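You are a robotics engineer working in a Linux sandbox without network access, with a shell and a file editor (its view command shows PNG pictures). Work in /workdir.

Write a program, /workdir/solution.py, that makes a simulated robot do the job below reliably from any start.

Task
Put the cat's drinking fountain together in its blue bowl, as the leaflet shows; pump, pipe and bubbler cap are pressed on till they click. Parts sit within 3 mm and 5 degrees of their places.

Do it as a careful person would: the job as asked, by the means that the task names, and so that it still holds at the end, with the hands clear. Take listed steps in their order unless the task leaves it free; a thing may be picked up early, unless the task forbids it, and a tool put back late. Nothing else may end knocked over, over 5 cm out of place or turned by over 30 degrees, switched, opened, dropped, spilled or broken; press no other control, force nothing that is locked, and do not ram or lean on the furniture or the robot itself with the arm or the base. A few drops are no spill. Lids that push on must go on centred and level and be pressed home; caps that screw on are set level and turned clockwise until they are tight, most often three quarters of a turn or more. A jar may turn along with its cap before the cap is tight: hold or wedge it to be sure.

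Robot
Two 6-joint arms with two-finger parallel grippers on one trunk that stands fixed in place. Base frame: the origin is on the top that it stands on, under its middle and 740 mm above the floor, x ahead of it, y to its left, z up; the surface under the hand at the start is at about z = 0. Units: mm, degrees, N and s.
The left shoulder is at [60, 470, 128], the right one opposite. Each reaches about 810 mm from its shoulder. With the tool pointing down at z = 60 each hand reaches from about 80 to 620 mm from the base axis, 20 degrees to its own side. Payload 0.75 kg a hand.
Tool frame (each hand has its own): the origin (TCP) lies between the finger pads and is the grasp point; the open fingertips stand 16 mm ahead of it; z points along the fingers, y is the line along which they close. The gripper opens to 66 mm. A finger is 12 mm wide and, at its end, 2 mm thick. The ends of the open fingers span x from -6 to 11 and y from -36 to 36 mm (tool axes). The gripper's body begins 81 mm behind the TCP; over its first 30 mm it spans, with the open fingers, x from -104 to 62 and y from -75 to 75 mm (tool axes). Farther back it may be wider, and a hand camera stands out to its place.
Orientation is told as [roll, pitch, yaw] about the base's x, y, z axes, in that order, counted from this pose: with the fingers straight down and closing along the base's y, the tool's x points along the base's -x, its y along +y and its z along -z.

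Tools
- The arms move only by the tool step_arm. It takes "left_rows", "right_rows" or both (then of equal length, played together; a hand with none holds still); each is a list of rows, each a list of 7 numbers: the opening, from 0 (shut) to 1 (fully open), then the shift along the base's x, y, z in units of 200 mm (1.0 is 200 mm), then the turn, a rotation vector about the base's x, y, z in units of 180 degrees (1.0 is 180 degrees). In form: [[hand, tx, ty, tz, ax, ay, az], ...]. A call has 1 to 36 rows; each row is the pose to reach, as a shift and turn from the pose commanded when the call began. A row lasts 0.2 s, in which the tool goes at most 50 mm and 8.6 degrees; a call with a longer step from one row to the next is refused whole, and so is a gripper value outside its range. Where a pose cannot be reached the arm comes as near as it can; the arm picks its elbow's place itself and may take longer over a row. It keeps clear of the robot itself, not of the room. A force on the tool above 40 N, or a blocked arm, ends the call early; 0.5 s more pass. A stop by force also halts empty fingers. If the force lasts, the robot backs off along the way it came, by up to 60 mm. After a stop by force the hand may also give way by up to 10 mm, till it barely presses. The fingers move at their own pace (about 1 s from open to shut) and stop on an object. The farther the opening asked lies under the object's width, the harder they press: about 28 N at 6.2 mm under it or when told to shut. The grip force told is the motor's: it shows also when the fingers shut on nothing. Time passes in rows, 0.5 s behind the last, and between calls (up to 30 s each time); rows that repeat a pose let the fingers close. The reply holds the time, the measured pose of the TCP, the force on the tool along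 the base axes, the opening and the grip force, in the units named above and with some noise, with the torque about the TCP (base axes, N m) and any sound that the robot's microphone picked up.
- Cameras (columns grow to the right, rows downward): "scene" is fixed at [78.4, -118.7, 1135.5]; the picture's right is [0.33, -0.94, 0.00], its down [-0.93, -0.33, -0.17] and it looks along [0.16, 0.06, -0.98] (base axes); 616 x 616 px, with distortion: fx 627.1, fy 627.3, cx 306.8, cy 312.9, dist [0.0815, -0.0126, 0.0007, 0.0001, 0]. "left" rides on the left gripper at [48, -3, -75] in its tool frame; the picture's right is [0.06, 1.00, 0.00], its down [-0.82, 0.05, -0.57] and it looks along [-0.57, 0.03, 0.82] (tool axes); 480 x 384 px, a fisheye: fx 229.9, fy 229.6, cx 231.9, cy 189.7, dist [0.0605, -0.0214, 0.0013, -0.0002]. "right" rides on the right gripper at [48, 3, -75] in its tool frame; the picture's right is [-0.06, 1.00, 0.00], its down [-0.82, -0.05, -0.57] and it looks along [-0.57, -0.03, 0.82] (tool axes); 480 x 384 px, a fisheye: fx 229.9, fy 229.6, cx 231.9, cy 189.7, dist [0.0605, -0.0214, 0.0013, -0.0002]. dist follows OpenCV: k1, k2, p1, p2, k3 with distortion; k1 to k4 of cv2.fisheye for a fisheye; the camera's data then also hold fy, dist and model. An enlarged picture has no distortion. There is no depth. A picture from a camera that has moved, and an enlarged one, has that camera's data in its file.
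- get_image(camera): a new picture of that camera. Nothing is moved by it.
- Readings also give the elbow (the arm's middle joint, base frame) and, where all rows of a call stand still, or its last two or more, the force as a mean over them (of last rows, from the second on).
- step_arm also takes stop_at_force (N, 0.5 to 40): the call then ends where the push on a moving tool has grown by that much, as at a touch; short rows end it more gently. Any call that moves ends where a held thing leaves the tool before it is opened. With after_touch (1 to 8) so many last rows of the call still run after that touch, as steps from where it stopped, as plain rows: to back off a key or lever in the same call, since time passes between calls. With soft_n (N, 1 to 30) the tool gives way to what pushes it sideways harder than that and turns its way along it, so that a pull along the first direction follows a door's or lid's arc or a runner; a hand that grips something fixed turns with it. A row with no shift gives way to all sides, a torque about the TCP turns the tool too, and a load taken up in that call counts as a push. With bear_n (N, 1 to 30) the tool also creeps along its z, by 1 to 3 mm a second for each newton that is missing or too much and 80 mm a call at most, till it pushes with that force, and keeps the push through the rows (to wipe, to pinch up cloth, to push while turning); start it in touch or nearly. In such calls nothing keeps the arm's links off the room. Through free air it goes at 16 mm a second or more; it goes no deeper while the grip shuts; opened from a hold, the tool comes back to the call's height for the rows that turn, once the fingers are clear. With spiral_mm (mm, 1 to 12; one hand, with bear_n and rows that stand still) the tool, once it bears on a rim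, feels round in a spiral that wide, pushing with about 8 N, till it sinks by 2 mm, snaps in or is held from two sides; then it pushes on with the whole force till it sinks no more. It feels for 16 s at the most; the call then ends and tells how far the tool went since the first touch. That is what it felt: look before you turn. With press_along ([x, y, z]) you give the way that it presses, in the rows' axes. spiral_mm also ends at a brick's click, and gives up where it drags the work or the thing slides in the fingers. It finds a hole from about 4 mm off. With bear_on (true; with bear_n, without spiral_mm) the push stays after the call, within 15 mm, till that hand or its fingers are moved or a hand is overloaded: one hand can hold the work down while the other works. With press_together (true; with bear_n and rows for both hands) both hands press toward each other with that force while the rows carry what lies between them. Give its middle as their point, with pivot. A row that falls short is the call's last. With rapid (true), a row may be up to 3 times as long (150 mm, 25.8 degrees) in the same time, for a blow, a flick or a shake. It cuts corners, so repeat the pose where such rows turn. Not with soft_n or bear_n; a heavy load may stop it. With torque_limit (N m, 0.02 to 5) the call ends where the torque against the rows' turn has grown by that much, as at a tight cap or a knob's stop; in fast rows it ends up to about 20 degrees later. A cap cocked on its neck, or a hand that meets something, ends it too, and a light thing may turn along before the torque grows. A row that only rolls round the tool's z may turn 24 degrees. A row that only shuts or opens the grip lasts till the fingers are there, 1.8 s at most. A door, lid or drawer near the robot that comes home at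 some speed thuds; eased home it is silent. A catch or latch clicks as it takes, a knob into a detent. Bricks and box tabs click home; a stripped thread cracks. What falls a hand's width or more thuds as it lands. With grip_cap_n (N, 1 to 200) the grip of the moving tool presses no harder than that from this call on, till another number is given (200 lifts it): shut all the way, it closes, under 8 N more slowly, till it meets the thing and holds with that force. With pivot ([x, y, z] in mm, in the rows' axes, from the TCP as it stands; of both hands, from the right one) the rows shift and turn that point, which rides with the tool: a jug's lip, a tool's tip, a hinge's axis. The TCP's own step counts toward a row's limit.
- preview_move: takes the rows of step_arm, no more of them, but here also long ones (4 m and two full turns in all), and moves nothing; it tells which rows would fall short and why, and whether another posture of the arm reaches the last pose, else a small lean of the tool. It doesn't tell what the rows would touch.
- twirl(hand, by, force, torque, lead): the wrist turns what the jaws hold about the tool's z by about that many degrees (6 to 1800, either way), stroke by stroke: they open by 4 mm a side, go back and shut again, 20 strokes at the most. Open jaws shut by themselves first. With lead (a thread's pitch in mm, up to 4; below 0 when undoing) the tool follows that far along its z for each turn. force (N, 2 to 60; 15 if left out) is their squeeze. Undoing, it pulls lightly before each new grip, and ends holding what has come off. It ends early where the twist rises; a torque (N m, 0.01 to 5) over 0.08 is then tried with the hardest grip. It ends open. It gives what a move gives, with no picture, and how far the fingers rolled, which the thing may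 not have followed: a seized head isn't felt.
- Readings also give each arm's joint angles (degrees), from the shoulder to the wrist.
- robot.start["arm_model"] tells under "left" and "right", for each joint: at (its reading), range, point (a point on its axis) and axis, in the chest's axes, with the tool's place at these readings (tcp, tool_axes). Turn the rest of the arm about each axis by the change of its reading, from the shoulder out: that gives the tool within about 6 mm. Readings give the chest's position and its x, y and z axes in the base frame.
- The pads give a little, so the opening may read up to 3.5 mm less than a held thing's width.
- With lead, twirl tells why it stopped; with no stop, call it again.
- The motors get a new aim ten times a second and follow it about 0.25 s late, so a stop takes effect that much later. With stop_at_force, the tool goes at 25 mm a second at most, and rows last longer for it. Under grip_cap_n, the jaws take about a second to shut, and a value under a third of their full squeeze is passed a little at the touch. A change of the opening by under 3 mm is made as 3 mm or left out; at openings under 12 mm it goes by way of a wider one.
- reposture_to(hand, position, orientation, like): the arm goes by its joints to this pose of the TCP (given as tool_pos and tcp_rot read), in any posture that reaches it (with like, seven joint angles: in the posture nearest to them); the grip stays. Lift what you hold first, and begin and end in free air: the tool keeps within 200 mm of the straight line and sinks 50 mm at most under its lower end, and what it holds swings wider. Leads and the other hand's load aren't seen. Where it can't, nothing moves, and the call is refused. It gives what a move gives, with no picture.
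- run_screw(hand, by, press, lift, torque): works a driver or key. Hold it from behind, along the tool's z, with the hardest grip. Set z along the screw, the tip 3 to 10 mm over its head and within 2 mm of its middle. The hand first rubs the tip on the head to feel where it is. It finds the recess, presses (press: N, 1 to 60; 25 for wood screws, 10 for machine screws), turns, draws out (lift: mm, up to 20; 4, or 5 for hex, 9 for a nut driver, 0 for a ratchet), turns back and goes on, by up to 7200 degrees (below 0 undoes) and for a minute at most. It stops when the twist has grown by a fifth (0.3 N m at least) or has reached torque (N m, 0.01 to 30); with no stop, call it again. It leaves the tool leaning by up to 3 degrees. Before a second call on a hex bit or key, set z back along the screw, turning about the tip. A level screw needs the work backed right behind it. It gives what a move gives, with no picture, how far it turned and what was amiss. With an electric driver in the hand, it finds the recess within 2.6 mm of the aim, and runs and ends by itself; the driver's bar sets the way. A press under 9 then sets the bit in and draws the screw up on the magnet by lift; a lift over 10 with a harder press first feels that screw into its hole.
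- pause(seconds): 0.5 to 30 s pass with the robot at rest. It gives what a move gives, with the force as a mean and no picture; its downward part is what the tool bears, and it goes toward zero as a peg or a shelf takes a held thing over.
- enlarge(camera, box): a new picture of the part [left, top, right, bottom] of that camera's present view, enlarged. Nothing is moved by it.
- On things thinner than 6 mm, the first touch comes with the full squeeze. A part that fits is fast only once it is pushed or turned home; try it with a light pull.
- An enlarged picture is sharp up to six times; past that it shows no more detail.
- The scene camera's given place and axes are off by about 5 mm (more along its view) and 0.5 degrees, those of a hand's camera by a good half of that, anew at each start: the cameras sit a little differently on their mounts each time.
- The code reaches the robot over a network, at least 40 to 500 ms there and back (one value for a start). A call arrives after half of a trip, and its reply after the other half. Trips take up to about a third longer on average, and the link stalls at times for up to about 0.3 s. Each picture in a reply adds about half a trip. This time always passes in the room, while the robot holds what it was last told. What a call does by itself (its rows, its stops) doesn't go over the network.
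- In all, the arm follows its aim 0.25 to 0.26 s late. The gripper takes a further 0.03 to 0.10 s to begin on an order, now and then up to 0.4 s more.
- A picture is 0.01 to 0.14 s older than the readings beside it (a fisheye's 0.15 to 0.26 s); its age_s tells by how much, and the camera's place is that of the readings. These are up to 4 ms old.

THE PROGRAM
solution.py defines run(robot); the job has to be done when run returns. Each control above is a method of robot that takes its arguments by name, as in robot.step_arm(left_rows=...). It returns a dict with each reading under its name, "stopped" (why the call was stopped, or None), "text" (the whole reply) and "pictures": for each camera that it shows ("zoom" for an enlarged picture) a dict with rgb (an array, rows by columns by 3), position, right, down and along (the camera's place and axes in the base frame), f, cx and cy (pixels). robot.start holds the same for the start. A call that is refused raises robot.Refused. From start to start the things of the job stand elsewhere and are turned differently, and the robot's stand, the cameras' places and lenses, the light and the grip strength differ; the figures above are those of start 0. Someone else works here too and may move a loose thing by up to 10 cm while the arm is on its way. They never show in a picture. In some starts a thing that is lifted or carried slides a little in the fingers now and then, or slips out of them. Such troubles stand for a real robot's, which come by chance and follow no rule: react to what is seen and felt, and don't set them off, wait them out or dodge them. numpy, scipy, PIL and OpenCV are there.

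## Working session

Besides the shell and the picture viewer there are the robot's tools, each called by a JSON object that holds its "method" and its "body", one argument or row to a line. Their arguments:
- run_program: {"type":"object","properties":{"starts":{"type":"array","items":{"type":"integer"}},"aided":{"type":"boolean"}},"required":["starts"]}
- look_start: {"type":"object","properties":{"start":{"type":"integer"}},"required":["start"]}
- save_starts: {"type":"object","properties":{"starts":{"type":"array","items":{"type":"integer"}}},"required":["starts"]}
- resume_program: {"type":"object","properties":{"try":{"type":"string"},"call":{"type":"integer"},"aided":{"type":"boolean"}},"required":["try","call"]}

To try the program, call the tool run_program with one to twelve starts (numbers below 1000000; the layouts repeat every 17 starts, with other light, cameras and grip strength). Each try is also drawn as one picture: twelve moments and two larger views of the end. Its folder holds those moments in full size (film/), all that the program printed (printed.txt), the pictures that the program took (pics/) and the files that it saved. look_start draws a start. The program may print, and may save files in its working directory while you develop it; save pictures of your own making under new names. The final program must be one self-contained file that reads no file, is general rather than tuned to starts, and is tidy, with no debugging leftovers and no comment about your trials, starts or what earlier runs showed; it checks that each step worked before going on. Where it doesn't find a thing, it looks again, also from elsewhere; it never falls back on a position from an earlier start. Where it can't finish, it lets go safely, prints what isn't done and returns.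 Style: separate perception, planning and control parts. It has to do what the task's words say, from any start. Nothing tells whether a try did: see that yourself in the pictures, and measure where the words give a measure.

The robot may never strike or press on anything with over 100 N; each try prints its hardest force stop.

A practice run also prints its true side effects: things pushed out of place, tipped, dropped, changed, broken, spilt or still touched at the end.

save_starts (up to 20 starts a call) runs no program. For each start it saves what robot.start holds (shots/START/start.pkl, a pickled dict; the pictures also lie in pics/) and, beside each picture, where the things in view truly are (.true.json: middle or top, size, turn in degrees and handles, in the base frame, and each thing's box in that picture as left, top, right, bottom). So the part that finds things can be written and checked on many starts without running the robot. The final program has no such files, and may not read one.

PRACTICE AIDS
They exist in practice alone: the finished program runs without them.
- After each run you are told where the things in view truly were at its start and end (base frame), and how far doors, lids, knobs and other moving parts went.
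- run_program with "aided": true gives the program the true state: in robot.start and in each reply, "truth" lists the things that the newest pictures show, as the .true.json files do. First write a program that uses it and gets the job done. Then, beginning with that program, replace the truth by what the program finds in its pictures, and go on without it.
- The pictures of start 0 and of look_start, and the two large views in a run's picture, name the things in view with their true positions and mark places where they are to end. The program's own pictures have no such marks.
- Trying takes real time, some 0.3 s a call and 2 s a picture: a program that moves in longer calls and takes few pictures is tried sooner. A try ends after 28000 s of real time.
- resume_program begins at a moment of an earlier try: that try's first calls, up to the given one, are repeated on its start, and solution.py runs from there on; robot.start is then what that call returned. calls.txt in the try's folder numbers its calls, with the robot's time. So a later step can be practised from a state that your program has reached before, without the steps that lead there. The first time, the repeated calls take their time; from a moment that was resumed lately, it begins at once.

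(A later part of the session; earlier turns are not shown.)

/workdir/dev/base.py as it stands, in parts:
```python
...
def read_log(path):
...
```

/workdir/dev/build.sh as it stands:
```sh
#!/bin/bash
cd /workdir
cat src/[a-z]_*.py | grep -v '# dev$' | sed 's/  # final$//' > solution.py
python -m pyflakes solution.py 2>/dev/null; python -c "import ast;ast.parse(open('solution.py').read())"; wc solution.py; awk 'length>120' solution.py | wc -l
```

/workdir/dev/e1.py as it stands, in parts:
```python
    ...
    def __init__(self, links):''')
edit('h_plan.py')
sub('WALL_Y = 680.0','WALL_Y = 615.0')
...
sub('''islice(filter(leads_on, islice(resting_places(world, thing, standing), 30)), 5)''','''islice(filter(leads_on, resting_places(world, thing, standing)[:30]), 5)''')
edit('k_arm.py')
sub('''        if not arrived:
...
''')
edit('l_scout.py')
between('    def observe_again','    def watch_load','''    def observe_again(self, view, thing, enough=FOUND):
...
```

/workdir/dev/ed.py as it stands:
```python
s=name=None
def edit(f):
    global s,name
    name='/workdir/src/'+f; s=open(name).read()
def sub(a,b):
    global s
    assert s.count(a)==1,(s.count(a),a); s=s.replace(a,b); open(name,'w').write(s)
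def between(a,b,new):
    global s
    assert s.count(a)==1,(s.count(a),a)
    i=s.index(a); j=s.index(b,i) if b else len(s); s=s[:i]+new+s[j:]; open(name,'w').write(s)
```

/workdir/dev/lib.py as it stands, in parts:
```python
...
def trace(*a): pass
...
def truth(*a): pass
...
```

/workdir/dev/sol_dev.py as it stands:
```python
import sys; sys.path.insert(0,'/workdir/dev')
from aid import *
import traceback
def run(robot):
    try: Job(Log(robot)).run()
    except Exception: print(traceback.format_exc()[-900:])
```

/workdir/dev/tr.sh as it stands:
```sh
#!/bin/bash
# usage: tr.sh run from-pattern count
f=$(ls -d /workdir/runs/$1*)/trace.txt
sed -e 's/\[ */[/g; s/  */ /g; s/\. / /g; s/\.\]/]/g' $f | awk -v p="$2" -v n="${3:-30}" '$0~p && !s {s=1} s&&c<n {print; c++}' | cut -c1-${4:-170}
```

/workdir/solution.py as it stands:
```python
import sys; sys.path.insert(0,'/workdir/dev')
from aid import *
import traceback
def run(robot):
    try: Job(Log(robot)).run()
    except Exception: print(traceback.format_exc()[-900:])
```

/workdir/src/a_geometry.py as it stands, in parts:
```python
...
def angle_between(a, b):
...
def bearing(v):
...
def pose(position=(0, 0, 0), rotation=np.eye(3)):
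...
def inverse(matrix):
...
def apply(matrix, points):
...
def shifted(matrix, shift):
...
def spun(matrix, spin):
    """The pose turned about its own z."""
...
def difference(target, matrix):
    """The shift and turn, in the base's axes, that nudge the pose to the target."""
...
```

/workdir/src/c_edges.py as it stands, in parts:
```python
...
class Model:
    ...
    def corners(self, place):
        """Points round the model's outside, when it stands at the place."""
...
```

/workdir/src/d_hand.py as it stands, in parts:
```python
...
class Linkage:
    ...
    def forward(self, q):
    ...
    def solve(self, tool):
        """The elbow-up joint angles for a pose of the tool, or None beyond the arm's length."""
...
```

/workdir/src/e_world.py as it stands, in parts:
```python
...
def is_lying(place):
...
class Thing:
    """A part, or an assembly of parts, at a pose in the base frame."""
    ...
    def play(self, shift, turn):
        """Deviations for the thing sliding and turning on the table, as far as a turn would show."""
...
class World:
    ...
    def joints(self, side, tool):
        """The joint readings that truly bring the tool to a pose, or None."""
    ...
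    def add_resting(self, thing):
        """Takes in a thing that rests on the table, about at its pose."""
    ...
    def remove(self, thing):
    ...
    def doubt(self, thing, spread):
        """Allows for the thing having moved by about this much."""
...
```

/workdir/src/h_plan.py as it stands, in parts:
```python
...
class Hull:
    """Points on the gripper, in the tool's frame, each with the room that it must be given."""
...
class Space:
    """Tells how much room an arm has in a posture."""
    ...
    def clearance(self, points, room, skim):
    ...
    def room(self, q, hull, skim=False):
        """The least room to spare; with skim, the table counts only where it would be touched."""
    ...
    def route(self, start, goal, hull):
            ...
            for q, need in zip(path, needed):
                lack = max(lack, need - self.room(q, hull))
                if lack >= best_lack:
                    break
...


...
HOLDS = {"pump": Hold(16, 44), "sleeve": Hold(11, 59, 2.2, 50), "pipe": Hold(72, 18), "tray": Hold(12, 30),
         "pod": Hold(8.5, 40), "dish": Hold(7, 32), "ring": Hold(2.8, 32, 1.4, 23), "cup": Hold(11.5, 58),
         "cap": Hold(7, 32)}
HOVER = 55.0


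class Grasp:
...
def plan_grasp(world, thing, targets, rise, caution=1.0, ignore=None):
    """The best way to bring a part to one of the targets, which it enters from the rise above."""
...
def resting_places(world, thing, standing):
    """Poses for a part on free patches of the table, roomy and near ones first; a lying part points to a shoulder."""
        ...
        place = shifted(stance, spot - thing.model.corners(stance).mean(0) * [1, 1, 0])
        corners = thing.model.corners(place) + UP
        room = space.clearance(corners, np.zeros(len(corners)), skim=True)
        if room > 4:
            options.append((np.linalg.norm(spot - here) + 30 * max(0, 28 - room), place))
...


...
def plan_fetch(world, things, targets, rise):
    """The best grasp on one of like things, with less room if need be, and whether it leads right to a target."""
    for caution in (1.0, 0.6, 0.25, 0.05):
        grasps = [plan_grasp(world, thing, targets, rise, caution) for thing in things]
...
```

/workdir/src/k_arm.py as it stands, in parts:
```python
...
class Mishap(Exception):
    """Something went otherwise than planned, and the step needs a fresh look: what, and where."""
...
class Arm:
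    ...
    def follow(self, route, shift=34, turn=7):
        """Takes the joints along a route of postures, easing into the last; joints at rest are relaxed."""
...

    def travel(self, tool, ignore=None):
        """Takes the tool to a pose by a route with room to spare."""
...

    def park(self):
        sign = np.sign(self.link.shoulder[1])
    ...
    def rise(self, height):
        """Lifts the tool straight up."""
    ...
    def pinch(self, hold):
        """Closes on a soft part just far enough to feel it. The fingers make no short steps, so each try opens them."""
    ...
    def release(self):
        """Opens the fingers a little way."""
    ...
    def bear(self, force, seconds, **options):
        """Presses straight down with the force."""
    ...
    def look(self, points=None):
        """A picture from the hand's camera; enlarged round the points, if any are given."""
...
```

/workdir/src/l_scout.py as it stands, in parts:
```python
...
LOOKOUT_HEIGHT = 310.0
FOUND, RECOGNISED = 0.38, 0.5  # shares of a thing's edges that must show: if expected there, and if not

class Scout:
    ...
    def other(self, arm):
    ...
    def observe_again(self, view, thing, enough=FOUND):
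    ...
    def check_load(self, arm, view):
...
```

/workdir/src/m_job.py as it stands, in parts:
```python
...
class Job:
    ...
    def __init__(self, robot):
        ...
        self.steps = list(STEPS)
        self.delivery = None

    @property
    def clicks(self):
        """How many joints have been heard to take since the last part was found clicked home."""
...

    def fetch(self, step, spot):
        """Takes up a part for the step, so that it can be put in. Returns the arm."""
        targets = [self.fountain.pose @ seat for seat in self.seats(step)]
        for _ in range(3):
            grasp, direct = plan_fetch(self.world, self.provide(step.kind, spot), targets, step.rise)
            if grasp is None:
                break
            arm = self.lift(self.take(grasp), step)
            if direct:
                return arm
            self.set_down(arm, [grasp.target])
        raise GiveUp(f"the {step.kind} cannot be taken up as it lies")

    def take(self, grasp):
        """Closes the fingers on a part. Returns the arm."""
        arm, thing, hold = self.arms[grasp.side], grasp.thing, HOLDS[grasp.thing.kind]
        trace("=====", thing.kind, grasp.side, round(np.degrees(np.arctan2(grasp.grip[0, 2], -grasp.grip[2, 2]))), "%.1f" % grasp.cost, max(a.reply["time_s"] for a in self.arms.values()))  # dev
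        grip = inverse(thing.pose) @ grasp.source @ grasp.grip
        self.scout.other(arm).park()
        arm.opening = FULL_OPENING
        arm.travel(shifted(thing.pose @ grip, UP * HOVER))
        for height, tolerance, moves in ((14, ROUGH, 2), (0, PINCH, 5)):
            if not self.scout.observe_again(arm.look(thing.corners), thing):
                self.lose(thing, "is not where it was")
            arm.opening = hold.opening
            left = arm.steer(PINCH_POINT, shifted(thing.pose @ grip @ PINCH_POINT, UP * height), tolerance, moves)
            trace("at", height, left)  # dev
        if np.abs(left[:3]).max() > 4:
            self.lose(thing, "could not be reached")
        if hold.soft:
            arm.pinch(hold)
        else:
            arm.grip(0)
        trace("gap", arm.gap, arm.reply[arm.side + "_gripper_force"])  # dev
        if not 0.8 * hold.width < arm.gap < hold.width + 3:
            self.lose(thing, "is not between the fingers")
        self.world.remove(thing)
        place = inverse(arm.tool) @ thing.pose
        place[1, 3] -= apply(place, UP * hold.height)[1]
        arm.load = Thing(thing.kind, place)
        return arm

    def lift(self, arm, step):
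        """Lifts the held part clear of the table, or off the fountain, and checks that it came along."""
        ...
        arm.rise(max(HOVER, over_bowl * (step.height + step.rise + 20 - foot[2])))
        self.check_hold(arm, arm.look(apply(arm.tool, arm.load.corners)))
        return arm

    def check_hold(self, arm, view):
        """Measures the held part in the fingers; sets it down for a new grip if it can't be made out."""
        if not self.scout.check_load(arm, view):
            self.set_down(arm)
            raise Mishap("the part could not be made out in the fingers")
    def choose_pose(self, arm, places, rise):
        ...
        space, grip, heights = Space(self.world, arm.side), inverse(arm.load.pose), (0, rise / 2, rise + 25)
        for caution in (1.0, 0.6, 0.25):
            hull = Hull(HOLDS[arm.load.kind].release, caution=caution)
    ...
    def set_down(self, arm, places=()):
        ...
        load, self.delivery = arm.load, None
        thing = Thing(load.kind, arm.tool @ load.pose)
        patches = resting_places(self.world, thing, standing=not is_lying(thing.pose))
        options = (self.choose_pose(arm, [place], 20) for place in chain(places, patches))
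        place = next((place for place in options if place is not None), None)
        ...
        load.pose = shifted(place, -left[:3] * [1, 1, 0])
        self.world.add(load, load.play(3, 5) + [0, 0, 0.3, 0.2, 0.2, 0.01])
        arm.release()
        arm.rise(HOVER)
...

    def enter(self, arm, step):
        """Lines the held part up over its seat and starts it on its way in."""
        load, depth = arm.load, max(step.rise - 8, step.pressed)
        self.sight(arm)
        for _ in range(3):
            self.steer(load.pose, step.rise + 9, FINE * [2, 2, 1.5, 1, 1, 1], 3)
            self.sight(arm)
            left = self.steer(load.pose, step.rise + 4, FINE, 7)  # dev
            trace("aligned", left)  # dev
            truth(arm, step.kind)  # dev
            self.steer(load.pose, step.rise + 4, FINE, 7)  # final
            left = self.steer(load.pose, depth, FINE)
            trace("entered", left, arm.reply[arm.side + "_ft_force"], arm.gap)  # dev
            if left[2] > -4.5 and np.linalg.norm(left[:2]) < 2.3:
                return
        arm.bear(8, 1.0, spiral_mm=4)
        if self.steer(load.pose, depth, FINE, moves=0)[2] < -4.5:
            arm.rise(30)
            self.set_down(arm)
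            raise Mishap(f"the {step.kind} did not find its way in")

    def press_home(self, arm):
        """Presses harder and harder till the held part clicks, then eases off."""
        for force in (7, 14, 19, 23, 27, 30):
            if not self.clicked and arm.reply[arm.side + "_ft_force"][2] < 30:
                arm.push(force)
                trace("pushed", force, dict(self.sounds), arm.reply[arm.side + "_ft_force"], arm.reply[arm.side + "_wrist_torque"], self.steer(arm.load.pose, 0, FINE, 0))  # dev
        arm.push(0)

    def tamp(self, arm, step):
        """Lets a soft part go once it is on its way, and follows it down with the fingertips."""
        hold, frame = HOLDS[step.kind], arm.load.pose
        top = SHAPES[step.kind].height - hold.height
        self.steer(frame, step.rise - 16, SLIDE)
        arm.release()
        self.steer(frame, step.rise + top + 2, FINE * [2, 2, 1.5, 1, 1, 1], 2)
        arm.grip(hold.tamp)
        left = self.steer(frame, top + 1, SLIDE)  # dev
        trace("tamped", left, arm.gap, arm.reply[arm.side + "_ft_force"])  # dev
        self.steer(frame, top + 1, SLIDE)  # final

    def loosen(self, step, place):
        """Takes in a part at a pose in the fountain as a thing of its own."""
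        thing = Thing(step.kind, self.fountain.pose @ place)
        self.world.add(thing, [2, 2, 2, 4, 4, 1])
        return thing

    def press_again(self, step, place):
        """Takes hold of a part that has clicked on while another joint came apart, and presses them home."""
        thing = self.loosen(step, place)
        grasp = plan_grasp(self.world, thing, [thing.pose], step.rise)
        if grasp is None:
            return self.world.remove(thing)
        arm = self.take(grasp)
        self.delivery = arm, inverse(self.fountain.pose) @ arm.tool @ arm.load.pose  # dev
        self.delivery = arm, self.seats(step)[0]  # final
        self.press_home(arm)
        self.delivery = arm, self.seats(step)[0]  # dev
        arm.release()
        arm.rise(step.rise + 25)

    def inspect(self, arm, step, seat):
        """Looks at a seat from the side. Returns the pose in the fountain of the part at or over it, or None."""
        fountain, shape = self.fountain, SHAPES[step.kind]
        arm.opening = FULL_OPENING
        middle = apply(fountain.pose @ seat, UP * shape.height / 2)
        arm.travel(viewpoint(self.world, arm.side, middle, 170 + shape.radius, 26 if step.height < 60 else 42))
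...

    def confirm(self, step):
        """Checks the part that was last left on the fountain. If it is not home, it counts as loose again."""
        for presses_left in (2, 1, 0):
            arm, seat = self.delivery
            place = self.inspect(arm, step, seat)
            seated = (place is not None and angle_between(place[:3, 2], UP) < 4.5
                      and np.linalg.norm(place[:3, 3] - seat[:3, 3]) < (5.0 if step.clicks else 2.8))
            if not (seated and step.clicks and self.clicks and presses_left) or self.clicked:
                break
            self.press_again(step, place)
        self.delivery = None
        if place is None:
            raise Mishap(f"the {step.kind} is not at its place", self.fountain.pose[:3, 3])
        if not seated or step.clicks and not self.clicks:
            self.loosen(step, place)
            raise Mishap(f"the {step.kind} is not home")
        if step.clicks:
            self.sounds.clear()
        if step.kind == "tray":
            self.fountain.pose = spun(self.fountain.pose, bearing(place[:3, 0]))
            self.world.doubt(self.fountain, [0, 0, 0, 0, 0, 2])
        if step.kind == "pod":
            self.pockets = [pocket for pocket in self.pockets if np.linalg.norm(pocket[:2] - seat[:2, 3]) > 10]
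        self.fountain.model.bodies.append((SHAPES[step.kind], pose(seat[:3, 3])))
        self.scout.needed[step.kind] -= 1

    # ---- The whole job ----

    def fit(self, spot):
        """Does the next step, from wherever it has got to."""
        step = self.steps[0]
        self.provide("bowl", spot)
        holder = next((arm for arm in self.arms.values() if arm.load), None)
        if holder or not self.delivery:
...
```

```bash
cd /workdir/dev; cat > e2.py <<'E'
from ed import *
edit('m_job.py')
sub('''        self.delivery = None

    @property
    def clicks''','''        self.taken = None  # the part last taken up, as it stood
        self.delivery = None  # the arm and the seat, while a part is in the fountain and not yet found home

    @property
    def clicks''')
between('    def fetch(self','    def lift(self','''    def fetch(self, step, spot):
        """Takes up a part for the step, so that it can be put in. Returns the arm."""
        targets = [self.fountain.pose @ seat for seat in self.seats(step)]
        for _ in range(3):
            grasp, direct = plan_fetch(self.world, self.provide(step.kind, spot), targets, step.rise)
            if grasp is None:
                break
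            arm = self.lift(self.take(grasp), step)
            if direct:
                return arm
            self.set_down(arm, [grasp.target])
        raise GiveUp(f"the {step.kind} cannot be taken up as it lies")

    def take(self, grasp):
        """Closes the fingers on a part. Returns the arm."""
        arm, thing, hold = self.arms[grasp.side], grasp.thing, HOLDS[grasp.thing.kind]
        trace("=====", thing.kind, grasp.side, round(np.degrees(np.arctan2(grasp.grip[0, 2], -grasp.grip[2, 2]))), "%.1f" % grasp.cost, max(a.reply["time_s"] for a in self.arms.values()))  # dev
        grip = inverse(thing.pose) @ grasp.source @ grasp.grip
        self.scout.other(arm).park()
        hover = shifted(thing.pose @ grip, UP * HOVER)
        roomy = Space(self.world, arm.side, thing).room(arm.link.solve(hover), Hull(FULL_OPENING)) > 8
        arm.opening = FULL_OPENING if roomy else hold.opening
        arm.travel(hover)
        for height, enough, tolerance, moves in ((14, FOUND, ROUGH, 2), (0, GLIMPSED, PINCH, 5)):
            if not self.scout.observe_again(arm.look(thing.corners), thing, enough):
                self.lose(thing, "is not where it was")
            arm.opening = hold.opening
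            left = arm.steer(PINCH_POINT, shifted(thing.pose @ grip @ PINCH_POINT, UP * height), tolerance, moves)
            trace("at", height, left)  # dev
            if np.abs(left[:3]).max() > 4 + height / 4:
                self.world.blocked[arm.side].append(arm.q)
                self.lose(thing, "could not be reached")
        if hold.soft:
            arm.pinch(hold)
        else:
            arm.grip(0)
        trace("gap", arm.gap, arm.reply[arm.side + "_gripper_force"])  # dev
        if not 0.8 * hold.width < arm.gap < hold.width + 3:
            self.lose(thing, "is not between the fingers")
        self.world.remove(thing)
        place = inverse(arm.tool) @ thing.pose
        place[1, 3] -= apply(place, UP * hold.height)[1]
        arm.load, self.taken = Thing(thing.kind, place), thing
        return arm

''')
sub('''        self.check_hold(arm, arm.look(apply(arm.tool, arm.load.corners)))
        return arm

    def check_hold(self, arm, view):
        """Measures the held part in the fingers; sets it down for a new grip if it can't be made out."""
        if not self.scout.check_load(arm, view):
''','''        self.check_hold(arm)
        return arm

    def check_hold(self, arm, view=None):
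        """Measures the held part in the fingers; sets it down for a new grip if it can't be made out."""
        if not self.scout.check_load(arm, view or arm.look(apply(arm.tool, arm.load.corners))):
''')
sub('''        thing = Thing(load.kind, arm.tool @ load.pose)
        patches = resting_places(self.world, thing, standing=not is_lying(thing.pose))
''','''        patches = resting_places(self.world, self.taken, standing=not is_lying(arm.tool @ load.pose))
''')
sub('''        self.world.add(load, load.play(3, 5) + [0, 0, 0.3, 0.2, 0.2, 0.01])
''','''        self.world.add_resting(load)
''')
between('    def enter(self','    def press_home','''    def enter(self, arm, step):
        """Lines the held part up over its seat and starts it on its way in."""
        load, soft = arm.load, HOLDS[step.kind].soft
        depth = step.rise - 10 if soft else max(step.rise - 8, step.pressed)

        def is_in():
            if soft:
                self.check_hold(arm)
            left = self.steer(load.pose, depth, FINE, moves=0)
            trace("entered", left, arm.reply[arm.side + "_ft_force"], arm.gap)  # dev
            return left[2] > -4.5 and np.linalg.norm(left[:2]) < 2.3 and np.linalg.norm(left[3:5]) < 9

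        self.sight(arm)
        for _ in range(3):
            self.steer(load.pose, step.rise + 9, FINE * [2, 2, 1.5, 1, 1, 1], 3)
            self.sight(arm)
            left = self.steer(load.pose, step.rise + 4, FINE, 7)  # dev
            trace("aligned", left)  # dev
            truth(arm, step.kind)  # dev
            self.steer(load.pose, step.rise + 4, FINE, 7)  # final
            self.steer(load.pose, depth, FINE)
            if is_in():
                return
        if not soft:
            arm.bear(8, 1.0, spiral_mm=4)
            if self.steer(load.pose, depth, FINE, moves=0)[2] > -4.5:
                return
        arm.rise(30)
        self.set_down(arm)
        raise Mishap(f"the {step.kind} did not find its way in")

''')
between('    def tamp(self','    def inspect','''    def tamp(self, arm, step):
        """Lets a soft part go once it is on its way, and follows it down with the fingertips as far as it goes."""
        hold, frame = HOLDS[step.kind], arm.load.pose
        top = SHAPES[step.kind].height - hold.height
        arm.release()
        self.steer(frame, step.rise + top, FINE * [2, 2, 1.5, 1, 1, 1], 2)
        arm.grip(hold.tamp)
        for height in (step.rise - 17, 1):
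            left = self.steer(frame, top + height, SLIDE)
            trace("tamped", left, arm.gap, arm.reply[arm.side + "_ft_force"])  # dev
            if left[2] < -6:
                break

    def take_in_fountain(self, step, place):
        """Takes hold of the step's part where it stands in the fountain. Returns the arm."""
        thing = Thing(step.kind, self.fountain.pose @ place)
        self.world.add(thing, [2, 2, 2, 4, 4, 1])
        try:
            seats = [self.fountain.pose @ seat for seat in self.seats(step)]
            grasps = (plan_grasp(self.world, thing, seats, step.rise, caution) for caution in CAUTIONS)
            grasp = next(filter(None, grasps), None)
            if grasp is None:
                raise GiveUp(f"the {step.kind} is not home and cannot be taken up again")
            return self.take(grasp)
        finally:
            if thing in self.world.things:
                self.world.remove(thing)

    def press_again(self, step, place):
        """Takes hold of a part that stands on its joint, and presses it home with all that is under it."""
        arm = self.take_in_fountain(step, place)
        self.delivery = arm, self.delivery[1]
        self.press_home(arm)
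        arm.release()
        arm.rise(step.rise + 25)

''')
between('    def confirm(self','    # ---- The whole job','''    def confirm(self, step):
        """Checks the part that was last left on the fountain, and presses it or puts it in anew till it is home."""
        for attempt in range(4):
            arm, seat = self.delivery
            place = self.inspect(arm, step, seat)
            if place is None:
                self.delivery = None
                raise Mishap(f"the {step.kind} is not at its place", self.fountain.pose[:3, 3])
            seated = (angle_between(place[:3, 2], UP) < 4.5
                      and np.linalg.norm(place[:3, 3] - seat[:3, 3]) < (5.0 if step.clicks else 2.8))
            if seated and (not step.clicks or self.clicked or self.clicks and attempt >= 2):
                return self.record(step, place)
            print(f"The {step.kind} is not home yet.")
            if seated and attempt != 2:
                self.press_again(step, place)
            else:
                self.insert(self.lift(self.take_in_fountain(step, place), step), step)
        raise Mishap(f"the {step.kind} does not go home")

    def record(self, step, place):
        """Counts a part that is home as a piece of the fountain from now on."""
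        seat, self.delivery = self.delivery[1], None
        if step.clicks:
            self.sounds.clear()
        if step.kind == "tray":
            self.fountain.pose = spun(self.fountain.pose, bearing(place[:3, 0]))
            self.world.doubt(self.fountain, [0, 0, 0, 0, 0, 2])
        if step.kind == "pod":
            self.pockets = [pocket for pocket in self.pockets if np.linalg.norm(pocket[:2] - seat[:2, 3]) > 10]
        self.fountain.model.bodies.append((SHAPES[step.kind], pose(seat[:3, 3])))
        self.scout.needed[step.kind] -= 1

''')
edit('h_plan.py')
sub('HOVER = 55.0\n','HOVER = 55.0\nCAUTIONS = (1.0, 0.6, 0.25, 0.05)  # shares of the usual room round the gripper, to be tried in turn\n')
sub('for caution in (1.0, 0.6, 0.25, 0.05):','for caution in CAUTIONS:')
edit('l_scout.py')
sub('''FOUND, RECOGNISED = 0.38, 0.5  # shares of a thing's edges that must show: if expected there, and if not''',
'''# Shares of a thing's edges that must show: if it was just seen there, if it is expected there, and if not.
GLIMPSED, FOUND, RECOGNISED = 0.28, 0.38, 0.5''')
edit('m_job.py')
sub('for caution in (1.0, 0.6, 0.25):','for caution in CAUTIONS[:3]:')
E
python e2.py; cat t9.py; export OMP_NUM_THREADS=1; time python t9.py 0 0 | cut -c1-200
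```

```text
from lib import *
import time
def world_of(i):
    st=pickle.load(open(f'../shots/{i}/start.pkl','rb'))
    w=World({s:Linkage(st['arm_model'][s],np.array(st['chest position'])) for s in SIDES})
    for t in truth_all(i):
        if short(t)=='leaflet':
            R=rot_z(t['yaw']+90); w.leaflet=pose([*t['centre'][:2],0]-R[:,0]*96.5,R)
        else: w.add(Thing(short(t),true_pose(t)),np.ones(6))
    return w
def gap(w,th):
    c=th.corners+UP; return Space(w,'left',th).clearance(c,np.zeros(len(c)),True)
def desc(g): return '%s%d:%.0f'%(g.side[0],round(angle_between(g.grip[:3,2],-UP)),g.cost)
if __name__=='__main__':
  rng=np.random.default_rng(int(sys.argv[1])); move=float(sys.argv[2])
  for i in range(17):
    w=world_of(i); B=[t for t in w.things if t.kind=='bowl'][0]; out=[]; t0=time.time(); pk=list(POCKET_PLACES)
    for st in STEPS:
        th=[t for t in w.things if t.kind==st.kind]
        if not th: out.append(st.kind+' -'); continue
        th=th[0]; p0=th.pose
        for _ in range(50*(move>0)):
            th.pose=shifted(p0,unit([*rng.normal(size=2),0])*rng.uniform(0.4,1)*move)
            inside=any(np.linalg.norm(th.corners.mean(0)[:2]-o.pose[:2,3])<SHAPES[o.kind].radius for o in w.things if o is not th)
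            if gap(w,th)>15 and not inside and 60<th.pose[0,3]<640: break
            th.pose=p0
        places=[pose(p+UP*st.height) for p in (pk if st.kind=='pod' else [0])]; T=[B.pose@p for p in places]
        t1=time.time(); g,direct=plan_fetch(w,[th],T,st.rise)
        if not direct:
            out.append('%s %s gap%.0f %s (%.0fs)'%(st.kind,th.pose[:2,3].round(),gap(w,th),'NONE' if g is None else 'detour '+desc(g)+' up'*(not is_lying(g.target)),time.time()-t1))
        elif g.cost>6: out.append(st.kind+' '+desc(g))
        w.remove(th); j=0
        if st.kind=='pod':
            j=np.argmin([np.linalg.norm(p[:3,3]-g.target[:3,3]) for p in T]) if g else 0; pk.pop(j)
        B.model.bodies.append((SHAPES[st.kind],places[j]))
    out and print(i,' | '.join(out),'%.0fs'%(time.time()-t0),'' if w.leaflet is not None else 'noleaf',flush=True)
1 pipe [367. -83.] gap25 detour r99:5 (1s) 5s 
4 pipe [476. 461.] gap30 detour l90:0 (0s) 6s 
13 pipe [461. 300.] gap30 detour l99:1 (0s) 9s 
15 pipe [268. 228.] gap30 detour l108:4 (1s) 7s 
16 pipe [569. 397.] gap30 detour l90:0 (0s) 5s 
real	1m51.218s
user	1m50.849s
sys	0m0.136s
```

```bash
cd /workdir/dev; cat > e3.py <<'E'
from ed import *
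edit('h_plan.py')
sub('''        corners = thing.model.corners(place) + UP
        room = space.clearance(corners, np.zeros(len(corners)), skim=True)
''','''        corners = thing.model.corners(place) + UP
        room = space.clearance(np.vstack([corners, (corners + spot + UP) / 2]), np.zeros(2 * len(corners)), skim=True)
''')
E
python e3.py; python - <<'E'
from lib import *
import glob
c=Counter()
for d in sorted(glob.glob('/workdir/runs/015_*'))[:4]:
    for e in read_log(d):
        c[(e[0],'heard' in e[2], str(e[2].get('heard'))[:60])]+=1
print(c)
E
cd ..; cp dev/sol_dev.py solution.py
```

```text
Counter({('step_arm', False, 'None'): 818, ('enlarge', False, 'None'): 263, ('get_image', False, 'None'): 30, ('step_arm', True, 'snap'): 9, ('start', False, 'None'): 4})
```

{"method": "run_program", "body": {
  "starts": [44,46,50,35],
  "aided": true
}}

```text
start 44: the program ran to its end; ended at 531 s after 324 calls; force stops 0; side effects: none; picture: runs/016_start44/film.png
truly, at the start (base frame, mm): fountain bowl middle [255.0, -20.0, 40.0], turned -90.0 degrees; foam sleeve middle [95.0, 78.0, 13.0], turned 167.0 degrees; filter tray middle [206.0, 298.0, 12.0], turned -115.0 degrees; filter pod middle [124.0, -183.0, 9.0], turned 42.0 degrees; filter pod middle [340.0, 131.0, 9.0], turned -2.0 degrees; filter pod middle [111.0, -57.0, 9.0], turned -154.0 degrees; drinking dish middle [226.0, -383.0, 10.0], turned 179.0 degrees; seal ring middle [382.0, -23.0, 5.0], turned 42.0 degrees; spill cup middle [395.0, -427.0, 10.0], turned 100.0 degrees; water pump middle [463.0, 351.0, 24.0], turned -50.0 degrees; riser pipe middle [219.0, 135.0, 11.0], turned 27.0 degrees; bubbler cap middle [238.0, -239.0, 12.0], turned 16.0 degrees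; leaflet middle [543.0, 18.0, 133.0], turned -89.0 degrees
truly, at the end (base frame, mm): fountain bowl middle [255.0, -20.0, 40.0], turned -90.0 degrees; filter tray middle [255.0, -21.0, 62.0], turned -91.0 degrees; filter pod middle [279.0, 19.0, 62.0], turned -61.0 degrees; drinking dish middle [256.0, -21.0, 85.0], turned -51.0 degrees; seal ring middle [255.0, -20.0, 100.0], turned -65.0 degrees; spill cup middle [255.0, -21.0, 115.0], turned 146.0 degrees; water pump middle [255.0, -20.0, 32.0], turned -153.0 degrees; riser pipe middle [255.0, -20.0, 87.0], turned 28.0 degrees; bubbler cap middle [255.0, -20.0, 134.0], turned 33.0 degrees
The fountain is put together.

start 46: the program ran to its end; ended at 542 s after 362 calls; force stops 0; side effects: none; picture: runs/016_start46/film.png
truly, at the start (base frame, mm): fountain bowl middle [305.0, 30.0, 40.0], turned -90.0 degrees; foam sleeve middle [183.0, 185.0, 13.0], turned 93.0 degrees; filter tray middle [343.0, 338.0, 12.0], turned 81.0 degrees; filter pod middle [175.0, -163.0, 9.0], turned -111.0 degrees; filter pod middle [268.0, -166.0, 9.0], turned -87.0 degrees; filter pod middle [338.0, -117.0, 9.0], turned 119.0 degrees; drinking dish middle [236.0, -328.0, 10.0], turned -163.0 degrees; seal ring middle [487.0, 258.0, 5.0], turned -88.0 degrees; spill cup middle [424.0, -421.0, 10.0], turned 112.0 degrees; water pump middle [111.0, 51.0, 24.0], turned -94.0 degrees; riser pipe middle [432.0, 26.0, 11.0], turned 89.0 degrees; bubbler cap middle [412.0, -327.0, 12.0], turned -125.0 degrees; leaflet middle [572.0, -71.0, 133.0], turned -92.0 degrees
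truly, at the end (base frame, mm): fountain bowl middle [316.0, 36.0, 40.0], turned -91.0 degrees; foam sleeve middle [315.0, 37.0, 27.0], turned 93.0 degrees; filter tray middle [316.0, 37.0, 62.0], turned 44.0 degrees; drinking dish middle [317.0, 37.0, 85.0], turned -180.0 degrees; seal ring middle [316.0, 36.0, 100.0], turned -121.0 degrees; spill cup middle [317.0, 37.0, 115.0], turned -160.0 degrees; riser pipe middle [316.0, 36.0, 87.0], turned -157.0 degrees; bubbler cap middle [316.0, 36.0, 134.0], turned -107.0 degrees
Looking again: the arm was held up on its way.
The fountain is put together.

start 50: the program ran to its end; ended at 525 s after 365 calls; force stops 0; side effects: none; picture: runs/016_start50/film.png
truly, at the start (base frame, mm): fountain bowl middle [319.0, 40.0, 40.0], turned -97.0 degrees; foam sleeve middle [137.0, 26.0, 13.0], turned 72.0 degrees; filter tray middle [311.0, 438.0, 12.0], turned -118.0 degrees; filter pod middle [244.0, -108.0, 9.0], turned -10.0 degrees; filter pod middle [189.0, 279.0, 9.0], turned -148.0 degrees; filter pod middle [311.0, -109.0, 9.0], turned -63.0 degrees; drinking dish middle [308.0, -259.0, 10.0], turned 2.0 degrees; seal ring middle [378.0, 272.0, 5.0], turned 6.0 degrees; spill cup middle [497.0, -272.0, 10.0], turned 15.0 degrees; water pump middle [258.0, 239.0, 24.0], turned -78.0 degrees; riser pipe middle [543.0, 361.0, 11.0], turned -126.0 degrees; bubbler cap middle [402.0, -121.0, 12.0], turned 111.0 degrees; leaflet middle [574.0, 52.0, 133.0], turned -91.0 degrees
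truly, at the end (base frame, mm): fountain bowl middle [319.0, 40.0, 40.0], turned -97.0 degrees; filter tray middle [319.0, 40.0, 62.0], turned -164.0 degrees; filter pod middle [307.0, 85.0, 62.0], turned -145.0 degrees; drinking dish middle [319.0, 39.0, 85.0], turned -17.0 degrees; seal ring middle [319.0, 40.0, 100.0], turned -15.0 degrees; spill cup middle [318.0, 40.0, 115.0], turned 46.0 degrees; water pump middle [319.0, 40.0, 32.0], turned -92.0 degrees; riser pipe middle [319.0, 40.0, 87.0], turned -162.0 degrees; bubbler cap middle [319.0, 40.0, 134.0], turned 131.0 degrees
The fountain is put together.

start 35: the program ran to its end; ended at 617 s after 379 calls; force stops 0; side effects: none; picture: runs/016_start35/film.png
truly, at the start (base frame, mm): fountain bowl middle [300.0, 40.0, 40.0], turned -93.0 degrees; foam sleeve middle [320.0, 181.0, 13.0], turned -88.0 degrees; filter tray middle [235.0, 433.0, 12.0], turned 2.0 degrees; filter pod middle [141.0, -203.0, 9.0], turned 109.0 degrees; filter pod middle [151.0, -1.0, 9.0], turned 177.0 degrees; filter pod middle [452.0, -130.0, 9.0], turned 114.0 degrees; drinking dish middle [332.0, -289.0, 10.0], turned -93.0 degrees; seal ring middle [444.0, 87.0, 5.0], turned 54.0 degrees; spill cup middle [482.0, -378.0, 10.0], turned 9.0 degrees; water pump middle [219.0, 257.0, 24.0], turned -1.0 degrees; riser pipe middle [322.0, -79.0, 11.0], turned 175.0 degrees; bubbler cap middle [463.0, -257.0, 12.0], turned 73.0 degrees; leaflet middle [617.0, 4.0, 133.0], turned -97.0 degrees
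truly, at the end (base frame, mm): fountain bowl middle [300.0, 40.0, 40.0], turned -93.0 degrees; foam sleeve middle [300.0, 40.0, 27.0], turned -75.0 degrees; filter tray middle [301.0, 40.0, 62.0], turned -148.0 degrees; filter pod middle [348.0, 42.0, 62.0], turned 145.0 degrees; drinking dish middle [300.0, 39.0, 85.0], turned -30.0 degrees; seal ring middle [300.0, 40.0, 100.0], turned 117.0 degrees; spill cup middle [301.0, 40.0, 115.0], turned 56.0 degrees; water pump middle [300.0, 40.0, 32.0], turned 19.0 degrees; riser pipe middle [300.0, 40.0, 87.0], turned -33.0 degrees; bubbler cap middle [300.0, 40.0, 134.0], turned 103.0 degrees
Looking again: the pump is not where it was.
The fountain is put together.
```

```bash
cd /workdir/dev; ./tr.sh 016_start46 '===== pipe' 40 170; grep -h -A1 squeeze ../runs/016_start50/trace.txt | sed 's/  */ /g' | cut -c1-150 | head -40 | grep -v '^--'; grep -h -A0 "truth.*ring" ../runs/016_*/trace.txt
```

```text
===== pipe left -55 4.0 120.4
travel left 3 [28.8 20.9 -2.8 0.1 -1.3 3.5]
MISHAP ('the arm was held up on its way', None)
===== pipe left -55 24.0 135.9
travel left 2 [-1.3 -0.9 -1.6 0.1 0.1 -0.1]
 #74 fit pipe 0.72 350 [-1.5 0.2 1.6 0.3 0 -0.4] [435.7 -20.4 13.9]
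at 14 [-3.1 -3.3 -0.5 -0.5 -0.2 0.2]
 #75 fit pipe 0.66 483 [0.3 1 0.6 0.2 -0 0.1] [436.6 -19.7 12.9]
at 0 [-1 -1.2 -0.7 0.5 -1 2.1]
gap 16.8 32.4
 #76 load pipe 0.68 0.60 1 425 [-3.1 -1 1.4 -0.5 -0.2 -2.7] 16.8
travel left 4 [-0.1 3.6 -0.5 -0.4 -0.7 0.4]
 #77 load pipe 0.73 0.73 1 184 [0.2 0.2 0.4 0 -0.2 -0 ] 16.8
 #78 fit bowl 0.25 433 [-0.5 1.9 0.8 0.1 -0 0.1] [309.5 30.6 0.8]
 #79 fit bowl 0.61 420 [11.5 5.7 -1.3 0.1 -0.4 -0 ] [321.5 34.4 -1.3]
 #80 load pipe 0.74 0.74 1 153 [0.1 -0.1 0.1 -0 -0.1 -0 ] 16.8
 #81 fit bowl 0.66 445 [0.5 0.3 0.4 -0 -0 0 ] [321.8 34.5 0.3]
aligned [0 0.3 -0.7 -1.4 0.4 -3.4]
 truth [('bowl', [316.0, 36.0, 40.0], 0, [0.0, 80.0]), ('pipe', [316.0, 35.0, 105.0], 1, [59.0, 150.0])]
entered [-0.3 -0 0.4 -1.9 0.7 -4.2] [-0.6, 2.5, 0.9] 16.8
pushed 7 {} [0.2, -0.7, 7.0] [-0.03, -0.09, 0.09] [-0.3 -0.3 -2.3 -2 0.8 -4.1]
 !! left None snap 16.8
pushed 14 {'snap': 1} [-1.7, -0.7, 15.3] [0.04, 0.06, 0.03] [-1 -0.9 -1.6 -2.4 1.1 -4 ]
home [-0.8 -0.7 -1.5 -2.4 1.1 -4 ] [-1.0, 0.9, -1.7] 16.8
travel left 2 [-0.7 -0.4 -0.5 -0.5 0.3 -0.1]
 #82 fit bowl 0.65 1108 [-0.9 -0.3 0.1 -0.3 0.1 0 ] [320.9 34.3 0 ]
 #83 inspect ['0.82', '0.82', '0.73'] 163 [-0.2 0.5 1.5 -0.3 -0.1 0 ]
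 truth [('bowl', [316.0, 36.0, 40.0], 0, [0.0, 80.0]), ('pipe', [316.0, 36.0, 87.0], 0, [42.0, 132.0])]
===== tray left 6 0.2 181.1
travel left 2 [-0.4 1.2 -1.3 0.3 0.1 -0.3]
 #84 fit tray 0.72 1304 [-0 1 0.7 0.1 -0.1 0.1] [346.1 337.7 0.7]
at 14 [0.5 -1 -0 -0.3 -0.1 -0.3]
 #85 fit tray 0.71 1130 [0.1 -0.2 0 -0.1 0 -0.1] [346 337.2 0 ]
at 0 [-0 0.6 -0.6 -0.4 -1 0.4]
gap 29.0 32.0
 #86 load tray 0.71 0.71 1 959 [-0.2 0.2 0.1 -0.1 -0.1 -0.1] 29.0
travel right 2 [-2.9 -1.1 0.2 0.5 -0.1 0.3]
travel left 3 [-0.4 -1.2 0.9 -0.1 0 0 ]
 #87 load tray 0.68 0.68 1 960 [-0.1 -0 -0.1 0 0 -0 ] 29.0
 #88 fit bowl 0.61 751 [0.3 0.8 -0.9 -0.1 -0.3 0 ] [321.3 35.4 -1 ]
squeeze ['0.47', '0.59', '0.86', '0.77', '0.54']
 #78 load sleeve 0.86 0.85 1 461 [ 0.6 -1. -0.6 -0.2 0. -0.7] 55.9
squeeze ['0.68', '0.79', '0.84', '0.83', '0.77']
 #79 load sleeve 0.84 0.84 1 215 [-0.2 0.2 -0. 0. 0.2 0.2] 55.9
squeeze ['0.68', '0.79', '0.84', '0.83', '0.79']
 #81 load sleeve 0.84 0.84 1 215 [ 0.1 0. -0. 0.1 -0.1 0.1] 55.9
squeeze ['0.79', '0.61', '0.51', '0.43', '0.37']
 #83 load sleeve 0.79 0.54 1 392 [ 0.6 -1.3 1.6 -6.1 -3.5 -2.1] 56.8
squeeze ['0.49', '0.60', '0.48', '0.38', '0.34']
 #150 load ring 0.60 0.48 1 679 [-0.1 0.6 -0.1 -0.2 -0.4 -1.1] 30.4
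squeeze ['0.75', '0.77', '0.73', '0.69', '0.63']
 #151 load ring 0.77 0.74 1 252 [ 0. -0.3 -0.5 -0.5 -0.4 -0.1] 30.4
squeeze ['0.74', '0.73', '0.71', '0.67', '0.62']
 #153 load ring 0.74 0.71 1 221 [ 0.2 -0.2 -0.5 -0.3 0.4 -0.2] 30.4
squeeze ['0.56', '0.44', '0.37', '0.37', '0.36']
 #155 load ring 0.56 0.43 1 600 [-0.9 1.2 1.8 4.9 3.3 -0.5] 30.8
   truth [('bowl', [300.0, 40.0, 40.0], 0, [0.0, 80.0]), ('ring', [300.0, 40.0, 143.0], 1, [138.0, 149.0])]
--
   truth [('bowl', [300.0, 40.0, 40.0], 0, [0.0, 80.0]), ('ring', [300.0, 39.0, 142.0], 1, [137.0, 148.0])]
--
   truth [('bowl', [300.0, 40.0, 40.0], 0, [0.0, 80.0]), ('ring', [300.0, 40.0, 141.0], 1, [136.0, 147.0])]
--
   truth [('bowl', [300.0, 40.0, 40.0], 0, [0.0, 80.0]), ('ring', [300.0, 40.0, 100.0], 0, [95.0, 105.0])]
--
   truth [('bowl', [255.0, -20.0, 40.0], 0, [0.0, 80.0]), ('ring', [255.0, -23.0, 141.0], 1, [135.0, 146.0])]
--
   truth [('bowl', [255.0, -20.0, 40.0], 0, [0.0, 80.0]), ('ring', [256.0, -20.0, 140.0], 1, [135.0, 145.0])]
--
   truth [('bowl', [255.0, -20.0, 40.0], 0, [0.0, 80.0]), ('ring', [255.0, -20.0, 100.0], 0, [95.0, 105.0])]
--
   truth [('bowl', [316.0, 36.0, 40.0], 0, [0.0, 80.0]), ('ring', [316.0, 38.0, 144.0], 1, [139.0, 149.0])]
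--
   truth [('bowl', [316.0, 36.0, 40.0], 0, [0.0, 80.0]), ('ring', [317.0, 37.0, 139.0], 0, [134.0, 144.0])]
--
   truth [('bowl', [316.0, 36.0, 40.0], 0, [0.0, 80.0]), ('ring', [316.0, 36.0, 100.0], 0, [95.0, 105.0])]
--
   truth [('bowl', [319.0, 40.0, 40.0], 0, [0.0, 80.0]), ('ring', [320.0, 40.0, 144.0], 1, [139.0, 150.0])]
--
   truth [('bowl', [319.0, 40.0, 40.0], 0, [0.0, 80.0]), ('ring', [319.0, 40.0, 100.0], 0, [95.0, 105.0])]
```

```bash
cd /workdir/dev; for r in 35 44 46; do ./tr.sh 016_start$r '===== ring' 60 150 | grep -E 'aligned|entered|tamped|truth|load|inspect|=====' | sed '/===== cup/,$d' | sed "s/('bowl.*80.0\]), //" ; echo; done; python - <<'E'
from lib import *
L=read_log('/workdir/runs/016_start46')
for i,e in enumerate(L):
    if e[0]=='step_arm' and 115<e[2]['time_s']<140: print(i,e[2]['time_s'],list(e[1])[0],len(list(e[1].values())[0]),e[2]['left_tool_pos'],e[2]['left_tcp_rot'],e[2]['left_finger_gap'],e[2]['left_ft_force'])
E
```

```text
===== ring left 12 1.2 456.7
 #148 load ring 0.58 0.49 1 646 [-0.1 -0.9 -0.9 0.1 -0.3 0 ] 29.4
 #149 load ring 0.77 0.76 1 238 [0.2 -0.3 -0.3 -0.4 -0.4 -0 ] 29.4
 #151 load ring 0.82 0.81 1 207 [-0.1 -0.1 -0.1 0 0.2 -0 ] 29.4
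aligned [-0.1 -0.4 -0.9 -0.6 -0.5 1.3]
 truth [('ring', [300.0, 40.0, 143.0], 1, [138.0, 149.0])]
 #153 load ring 0.56 0.44 1 598 [0.1 -0.5 2.2 -12.5 -5.7 -1.7] 30.0
entered [-0.2 0.3 -3.3 10.6 4.3 2 ] [-1.1, 0.6, 0.0] 30.0
 #154 load ring 0.71 0.59 1 229 [-0 0.1 -0.1 0.2 -0.3 -0.1] 30.4
aligned [0.4 0 -1.2 -0.4 -0.7 -0.4]
 truth [('ring', [300.0, 39.0, 142.0], 1, [137.0, 148.0])]
 #156 load ring 0.47 0.47 1 594 [-1.8 2.1 4.5 5 3.4 -1.4] 30.4
entered [1.5 -1.6 -7.5 -6.7 -4.5 -0.3] [-3.9, 4.6, 0.8] 30.4
 #157 load ring 0.71 0.62 1 219 [2 -2.4 -4 -4.6 -3.2 -0.8] 30.4
aligned [0.2 -0.4 -0.3 0.5 0.2 -0.3]
 truth [('ring', [300.0, 40.0, 141.0], 1, [136.0, 147.0])]
 #159 load ring 0.45 0.38 1 536 [0.3 -0.2 -0.6 0.3 -0 -1.1] 30.4
entered [0.3 -0.6 2.3 -1.5 -0.7 -0.3] [-4.1, 6.5, -1.2] 30.4
tamped [-0 0.3 -0.2 -0 0 -0 ] 23.4 [0.6, -1.1, 1.9]
tamped [0.2 0.2 -1.2 0.2 0.2 0.1] 23.4 [2.0, -3.2, 1.0]
 #161 inspect ['0.78', '0.21', '0.31'] 131 [-0.1 0.1 -0.6 -0.2 0 0 ]
 truth [('ring', [300.0, 40.0, 100.0], 0, [95.0, 105.0])]

===== ring right 6 2.8 385.8
 #135 load ring 0.56 0.52 1 661 [0.1 0.2 -0.4 0.5 -0.3 -0 ] 28.8
 #136 load ring 0.74 0.74 1 252 [0.1 0 -0.2 0.1 -0 0 ] 28.8
 #138 load ring 0.75 0.75 1 215 [-0 0.1 -0.2 0.5 0 0 ] 28.8
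aligned [0.7 1.1 1.5 0 -0.7 -1.1]
 truth [('ring', [255.0, -23.0, 141.0], 1, [135.0, 146.0])]
 #140 load ring 0.57 0.43 1 636 [0 0.5 1 7.4 -2.9 -0.4] 28.8
entered [0.4 -1.1 -5.2 -6.8 2.1 -1.3] [0.6, 0.6, 1.8] 28.8
 #141 load ring 0.68 0.56 1 230 [0.1 -0.4 0.6 -0.1 -0 0.1] 30.2
aligned [0.4 -0.2 0.5 0.3 -0.6 0.6]
 truth [('ring', [256.0, -20.0, 140.0], 1, [135.0, 145.0])]
 #143 load ring 0.44 0.36 1 587 [-0.2 -0.3 0.7 -3.9 0.8 -0.6] 30.2
entered [0.3 -0.4 -0.9 5.6 -1.8 0.7] [-1.4, -1.4, 0.6] 30.2
tamped [1.1 -0.7 -2.8 0.5 0.3 -0.3] 23.3 [1.0, 2.1, 1.1]
tamped [1 -0.2 0.5 0 0.6 -0.4] 23.3 [1.5, 3.3, 1.5]
 #145 inspect ['0.75', '0.23', '0.29'] 129 [-0.6 0.2 0.3 -0 -0.1 -0 ]
 truth [('ring', [255.0, -20.0, 100.0], 0, [95.0, 105.0])]

===== ring left 6 0.6 396.4
 #138 load ring 0.57 0.50 1 665 [0.8 -0.3 -0.9 -0.1 -0.2 0.4] 29.4
 #139 load ring 0.73 0.72 1 254 [0.4 -0.4 -0.8 -0.8 -0.5 -0.3] 29.4
 #141 load ring 0.71 0.70 1 223 [-0.1 -0.1 -0.2 -0.1 0.2 -0.3] 29.4
aligned [0.2 0.3 -1.1 0.4 0.6 2.1]
 truth [('ring', [316.0, 38.0, 144.0], 1, [139.0, 149.0])]
 #143 load ring 0.56 0.48 1 678 [0.2 -0.3 1.1 -8.1 -4.1 0.5] 29.4
entered [0.3 0.8 -5.9 7.4 4.1 1.1] [0.0, 0.3, 3.2] 29.4
 #144 load ring 0.66 0.54 1 247 [-0.2 0.4 1.6 -3.1 -1.4 -0.4] 30.8
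aligned [-0.5 -0.1 1.4 0.4 0.1 0.3]
 truth [('ring', [317.0, 37.0, 139.0], 0, [134.0, 144.0])]
 #146 load ring 0.43 0.34 1 629 [0 0.1 0 0.5 1 0.3] 30.8
entered [0.3 0.6 -1 -1.1 -1.7 -0.8] [-2.6, 4.9, -1.1] 30.8
tamped [-0.2 0.4 -4.1 0.6 -0.3 -1.3] 22.8 [5.4, -9.8, 1.6]
tamped [-0.6 -0.3 -0.2 0.5 -0.2 -1.5] 23.0 [2.9, -6.2, 2.6]
 #148 inspect ['0.68', '0.27', '0.28'] 128 [-0.4 -0.3 0 0.3 0 -0 ]
 truth [('ring', [316.0, 36.0, 100.0], 0, [95.0, 105.0])]

84 115.5 left_rows 3 [311.4, 24.7, 50.1] [4.4, 6.8, -63.4] 49.9 [-0.6, 0.6, 1.5]
85 116.9 left_rows 3 [312.2, 25.4, 49.6] [4.5, 7.0, -63.3] 59.1 [-2.0, 4.8, 2.4]
86 118.8 left_rows 6 [310.4, 26.8, 99.6] [4.5, 7.4, -63.1] 59.1 [0.2, -0.3, -2.9]
87 120.4 left_rows 5 [295.7, 49.7, 138.9] [4.0, -12.0, -62.5] 66.0 [2.6, -6.9, 0.9]
89 131.2 left_rows 12 [399.9, 35.7, 67.8] [0.3, -34.3, -96.7] 28.5 [-10.9, 0.2, 6.8]
90 132.6 left_rows 3 [404.9, 36.7, 67.6] [0.6, -34.8, -96.0] 38.6 [-7.2, -2.4, 6.5]
91 134.7 left_rows 7 [430.7, 56.4, 133.2] [2.2, -34.3, -93.6] 37.5 [-0.1, -0.5, -2.8]
92 135.9 right_rows 3 [430.7, 56.2, 133.8] [2.2, -34.3, -93.6] 37.5 [0.3, -0.2, -2.5]
```

```bash
cd /workdir/dev; cat > e4.py <<'E'
from ed import *
edit('k_arm.py')
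between('    def travel(self','    def park','''    def travel(self, tool):
        """Takes the tool to a pose by a route with room to spare, cutting no corners."""
        goal = self.world.joints(self.side, tool)
        if goal is None:
            raise Mishap("a pose is out of reach")
        if not self.load and self.opening < self.gap - 4:
            self.grip(self.opening)
        hull = Hull(self.gap, self.load) if self.load else Hull(max(self.gap, self.opening))
        route = Space(self.world, self.side).route(self.q, goal, hull)
        for posture in route[1:]:
            ran = self.follow([posture])
            trace("travel", self.side, len(route), difference(self.link.forward(posture), self.link.forward(self.q)))  # dev
            if not ran or np.linalg.norm(difference(self.link.forward(posture), self.link.forward(self.q))[:3]) > 16:
                self.world.blocked[self.side].append(posture)
                raise Mishap("the arm was held up on its way")

''')
edit('h_plan.py')
sub('''                lack = max(lack, need - self.room(q, hull))
''','''                room = self.room(q, hull)
                lack = max(lack, need - room + 3 * max(0, min(*ends, 10) - 1 - room))
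''')
E
python e4.py; grep -n "travel(" ../src/*.py | cut -c1-150; cd ..; ./dev/build.sh; awk 'length>120 {print FILENAME": "FNR": "$0}' solution.py; grep -n "trace\|snap(\|truth" solution.py
```

```text
../src/k_arm.py:111:    def travel(self, tool):
../src/k_arm.py:131:            self.travel(tool)
../src/l_scout.py:185:            arm.travel(tool)
../src/m_job.py:90:        arm.travel(hover)
../src/m_job.py:145:        arm.travel(shifted(place, UP * 35) @ inverse(load.pose))
../src/m_job.py:183:            watcher.travel(viewpoint(self.world, watcher.side, apply(self.fountain.pose, UP * 100), 370, 55))
../src/m_job.py:186:        arm.travel(shifted(target, UP * (step.rise + 30)) @ inverse(arm.load.pose))
../src/m_job.py:286:        arm.travel(viewpoint(self.world, arm.side, middle, 170 + shape.radius, 26 if step.height < 60 else 42))
 1993 11550 97851 solution.py
3
solution.py: 922:             rims = np.vstack([circle(radius, height, int(8 + radius / 2)) for radius, height in SHAPES[load.kind].start])
solution.py: 1608:             if kind in {thing.kind for thing in self.world.things} or not (kind or self.missing() or len(overviews) < 5):
solution.py: 1892:                 for height, spread in ((1, [0.6, 0.6, 2.5, 1, 1, 3]), (step.rise / 2, [0.8, 0.8, step.rise / 3, 2, 2, 3]),
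```

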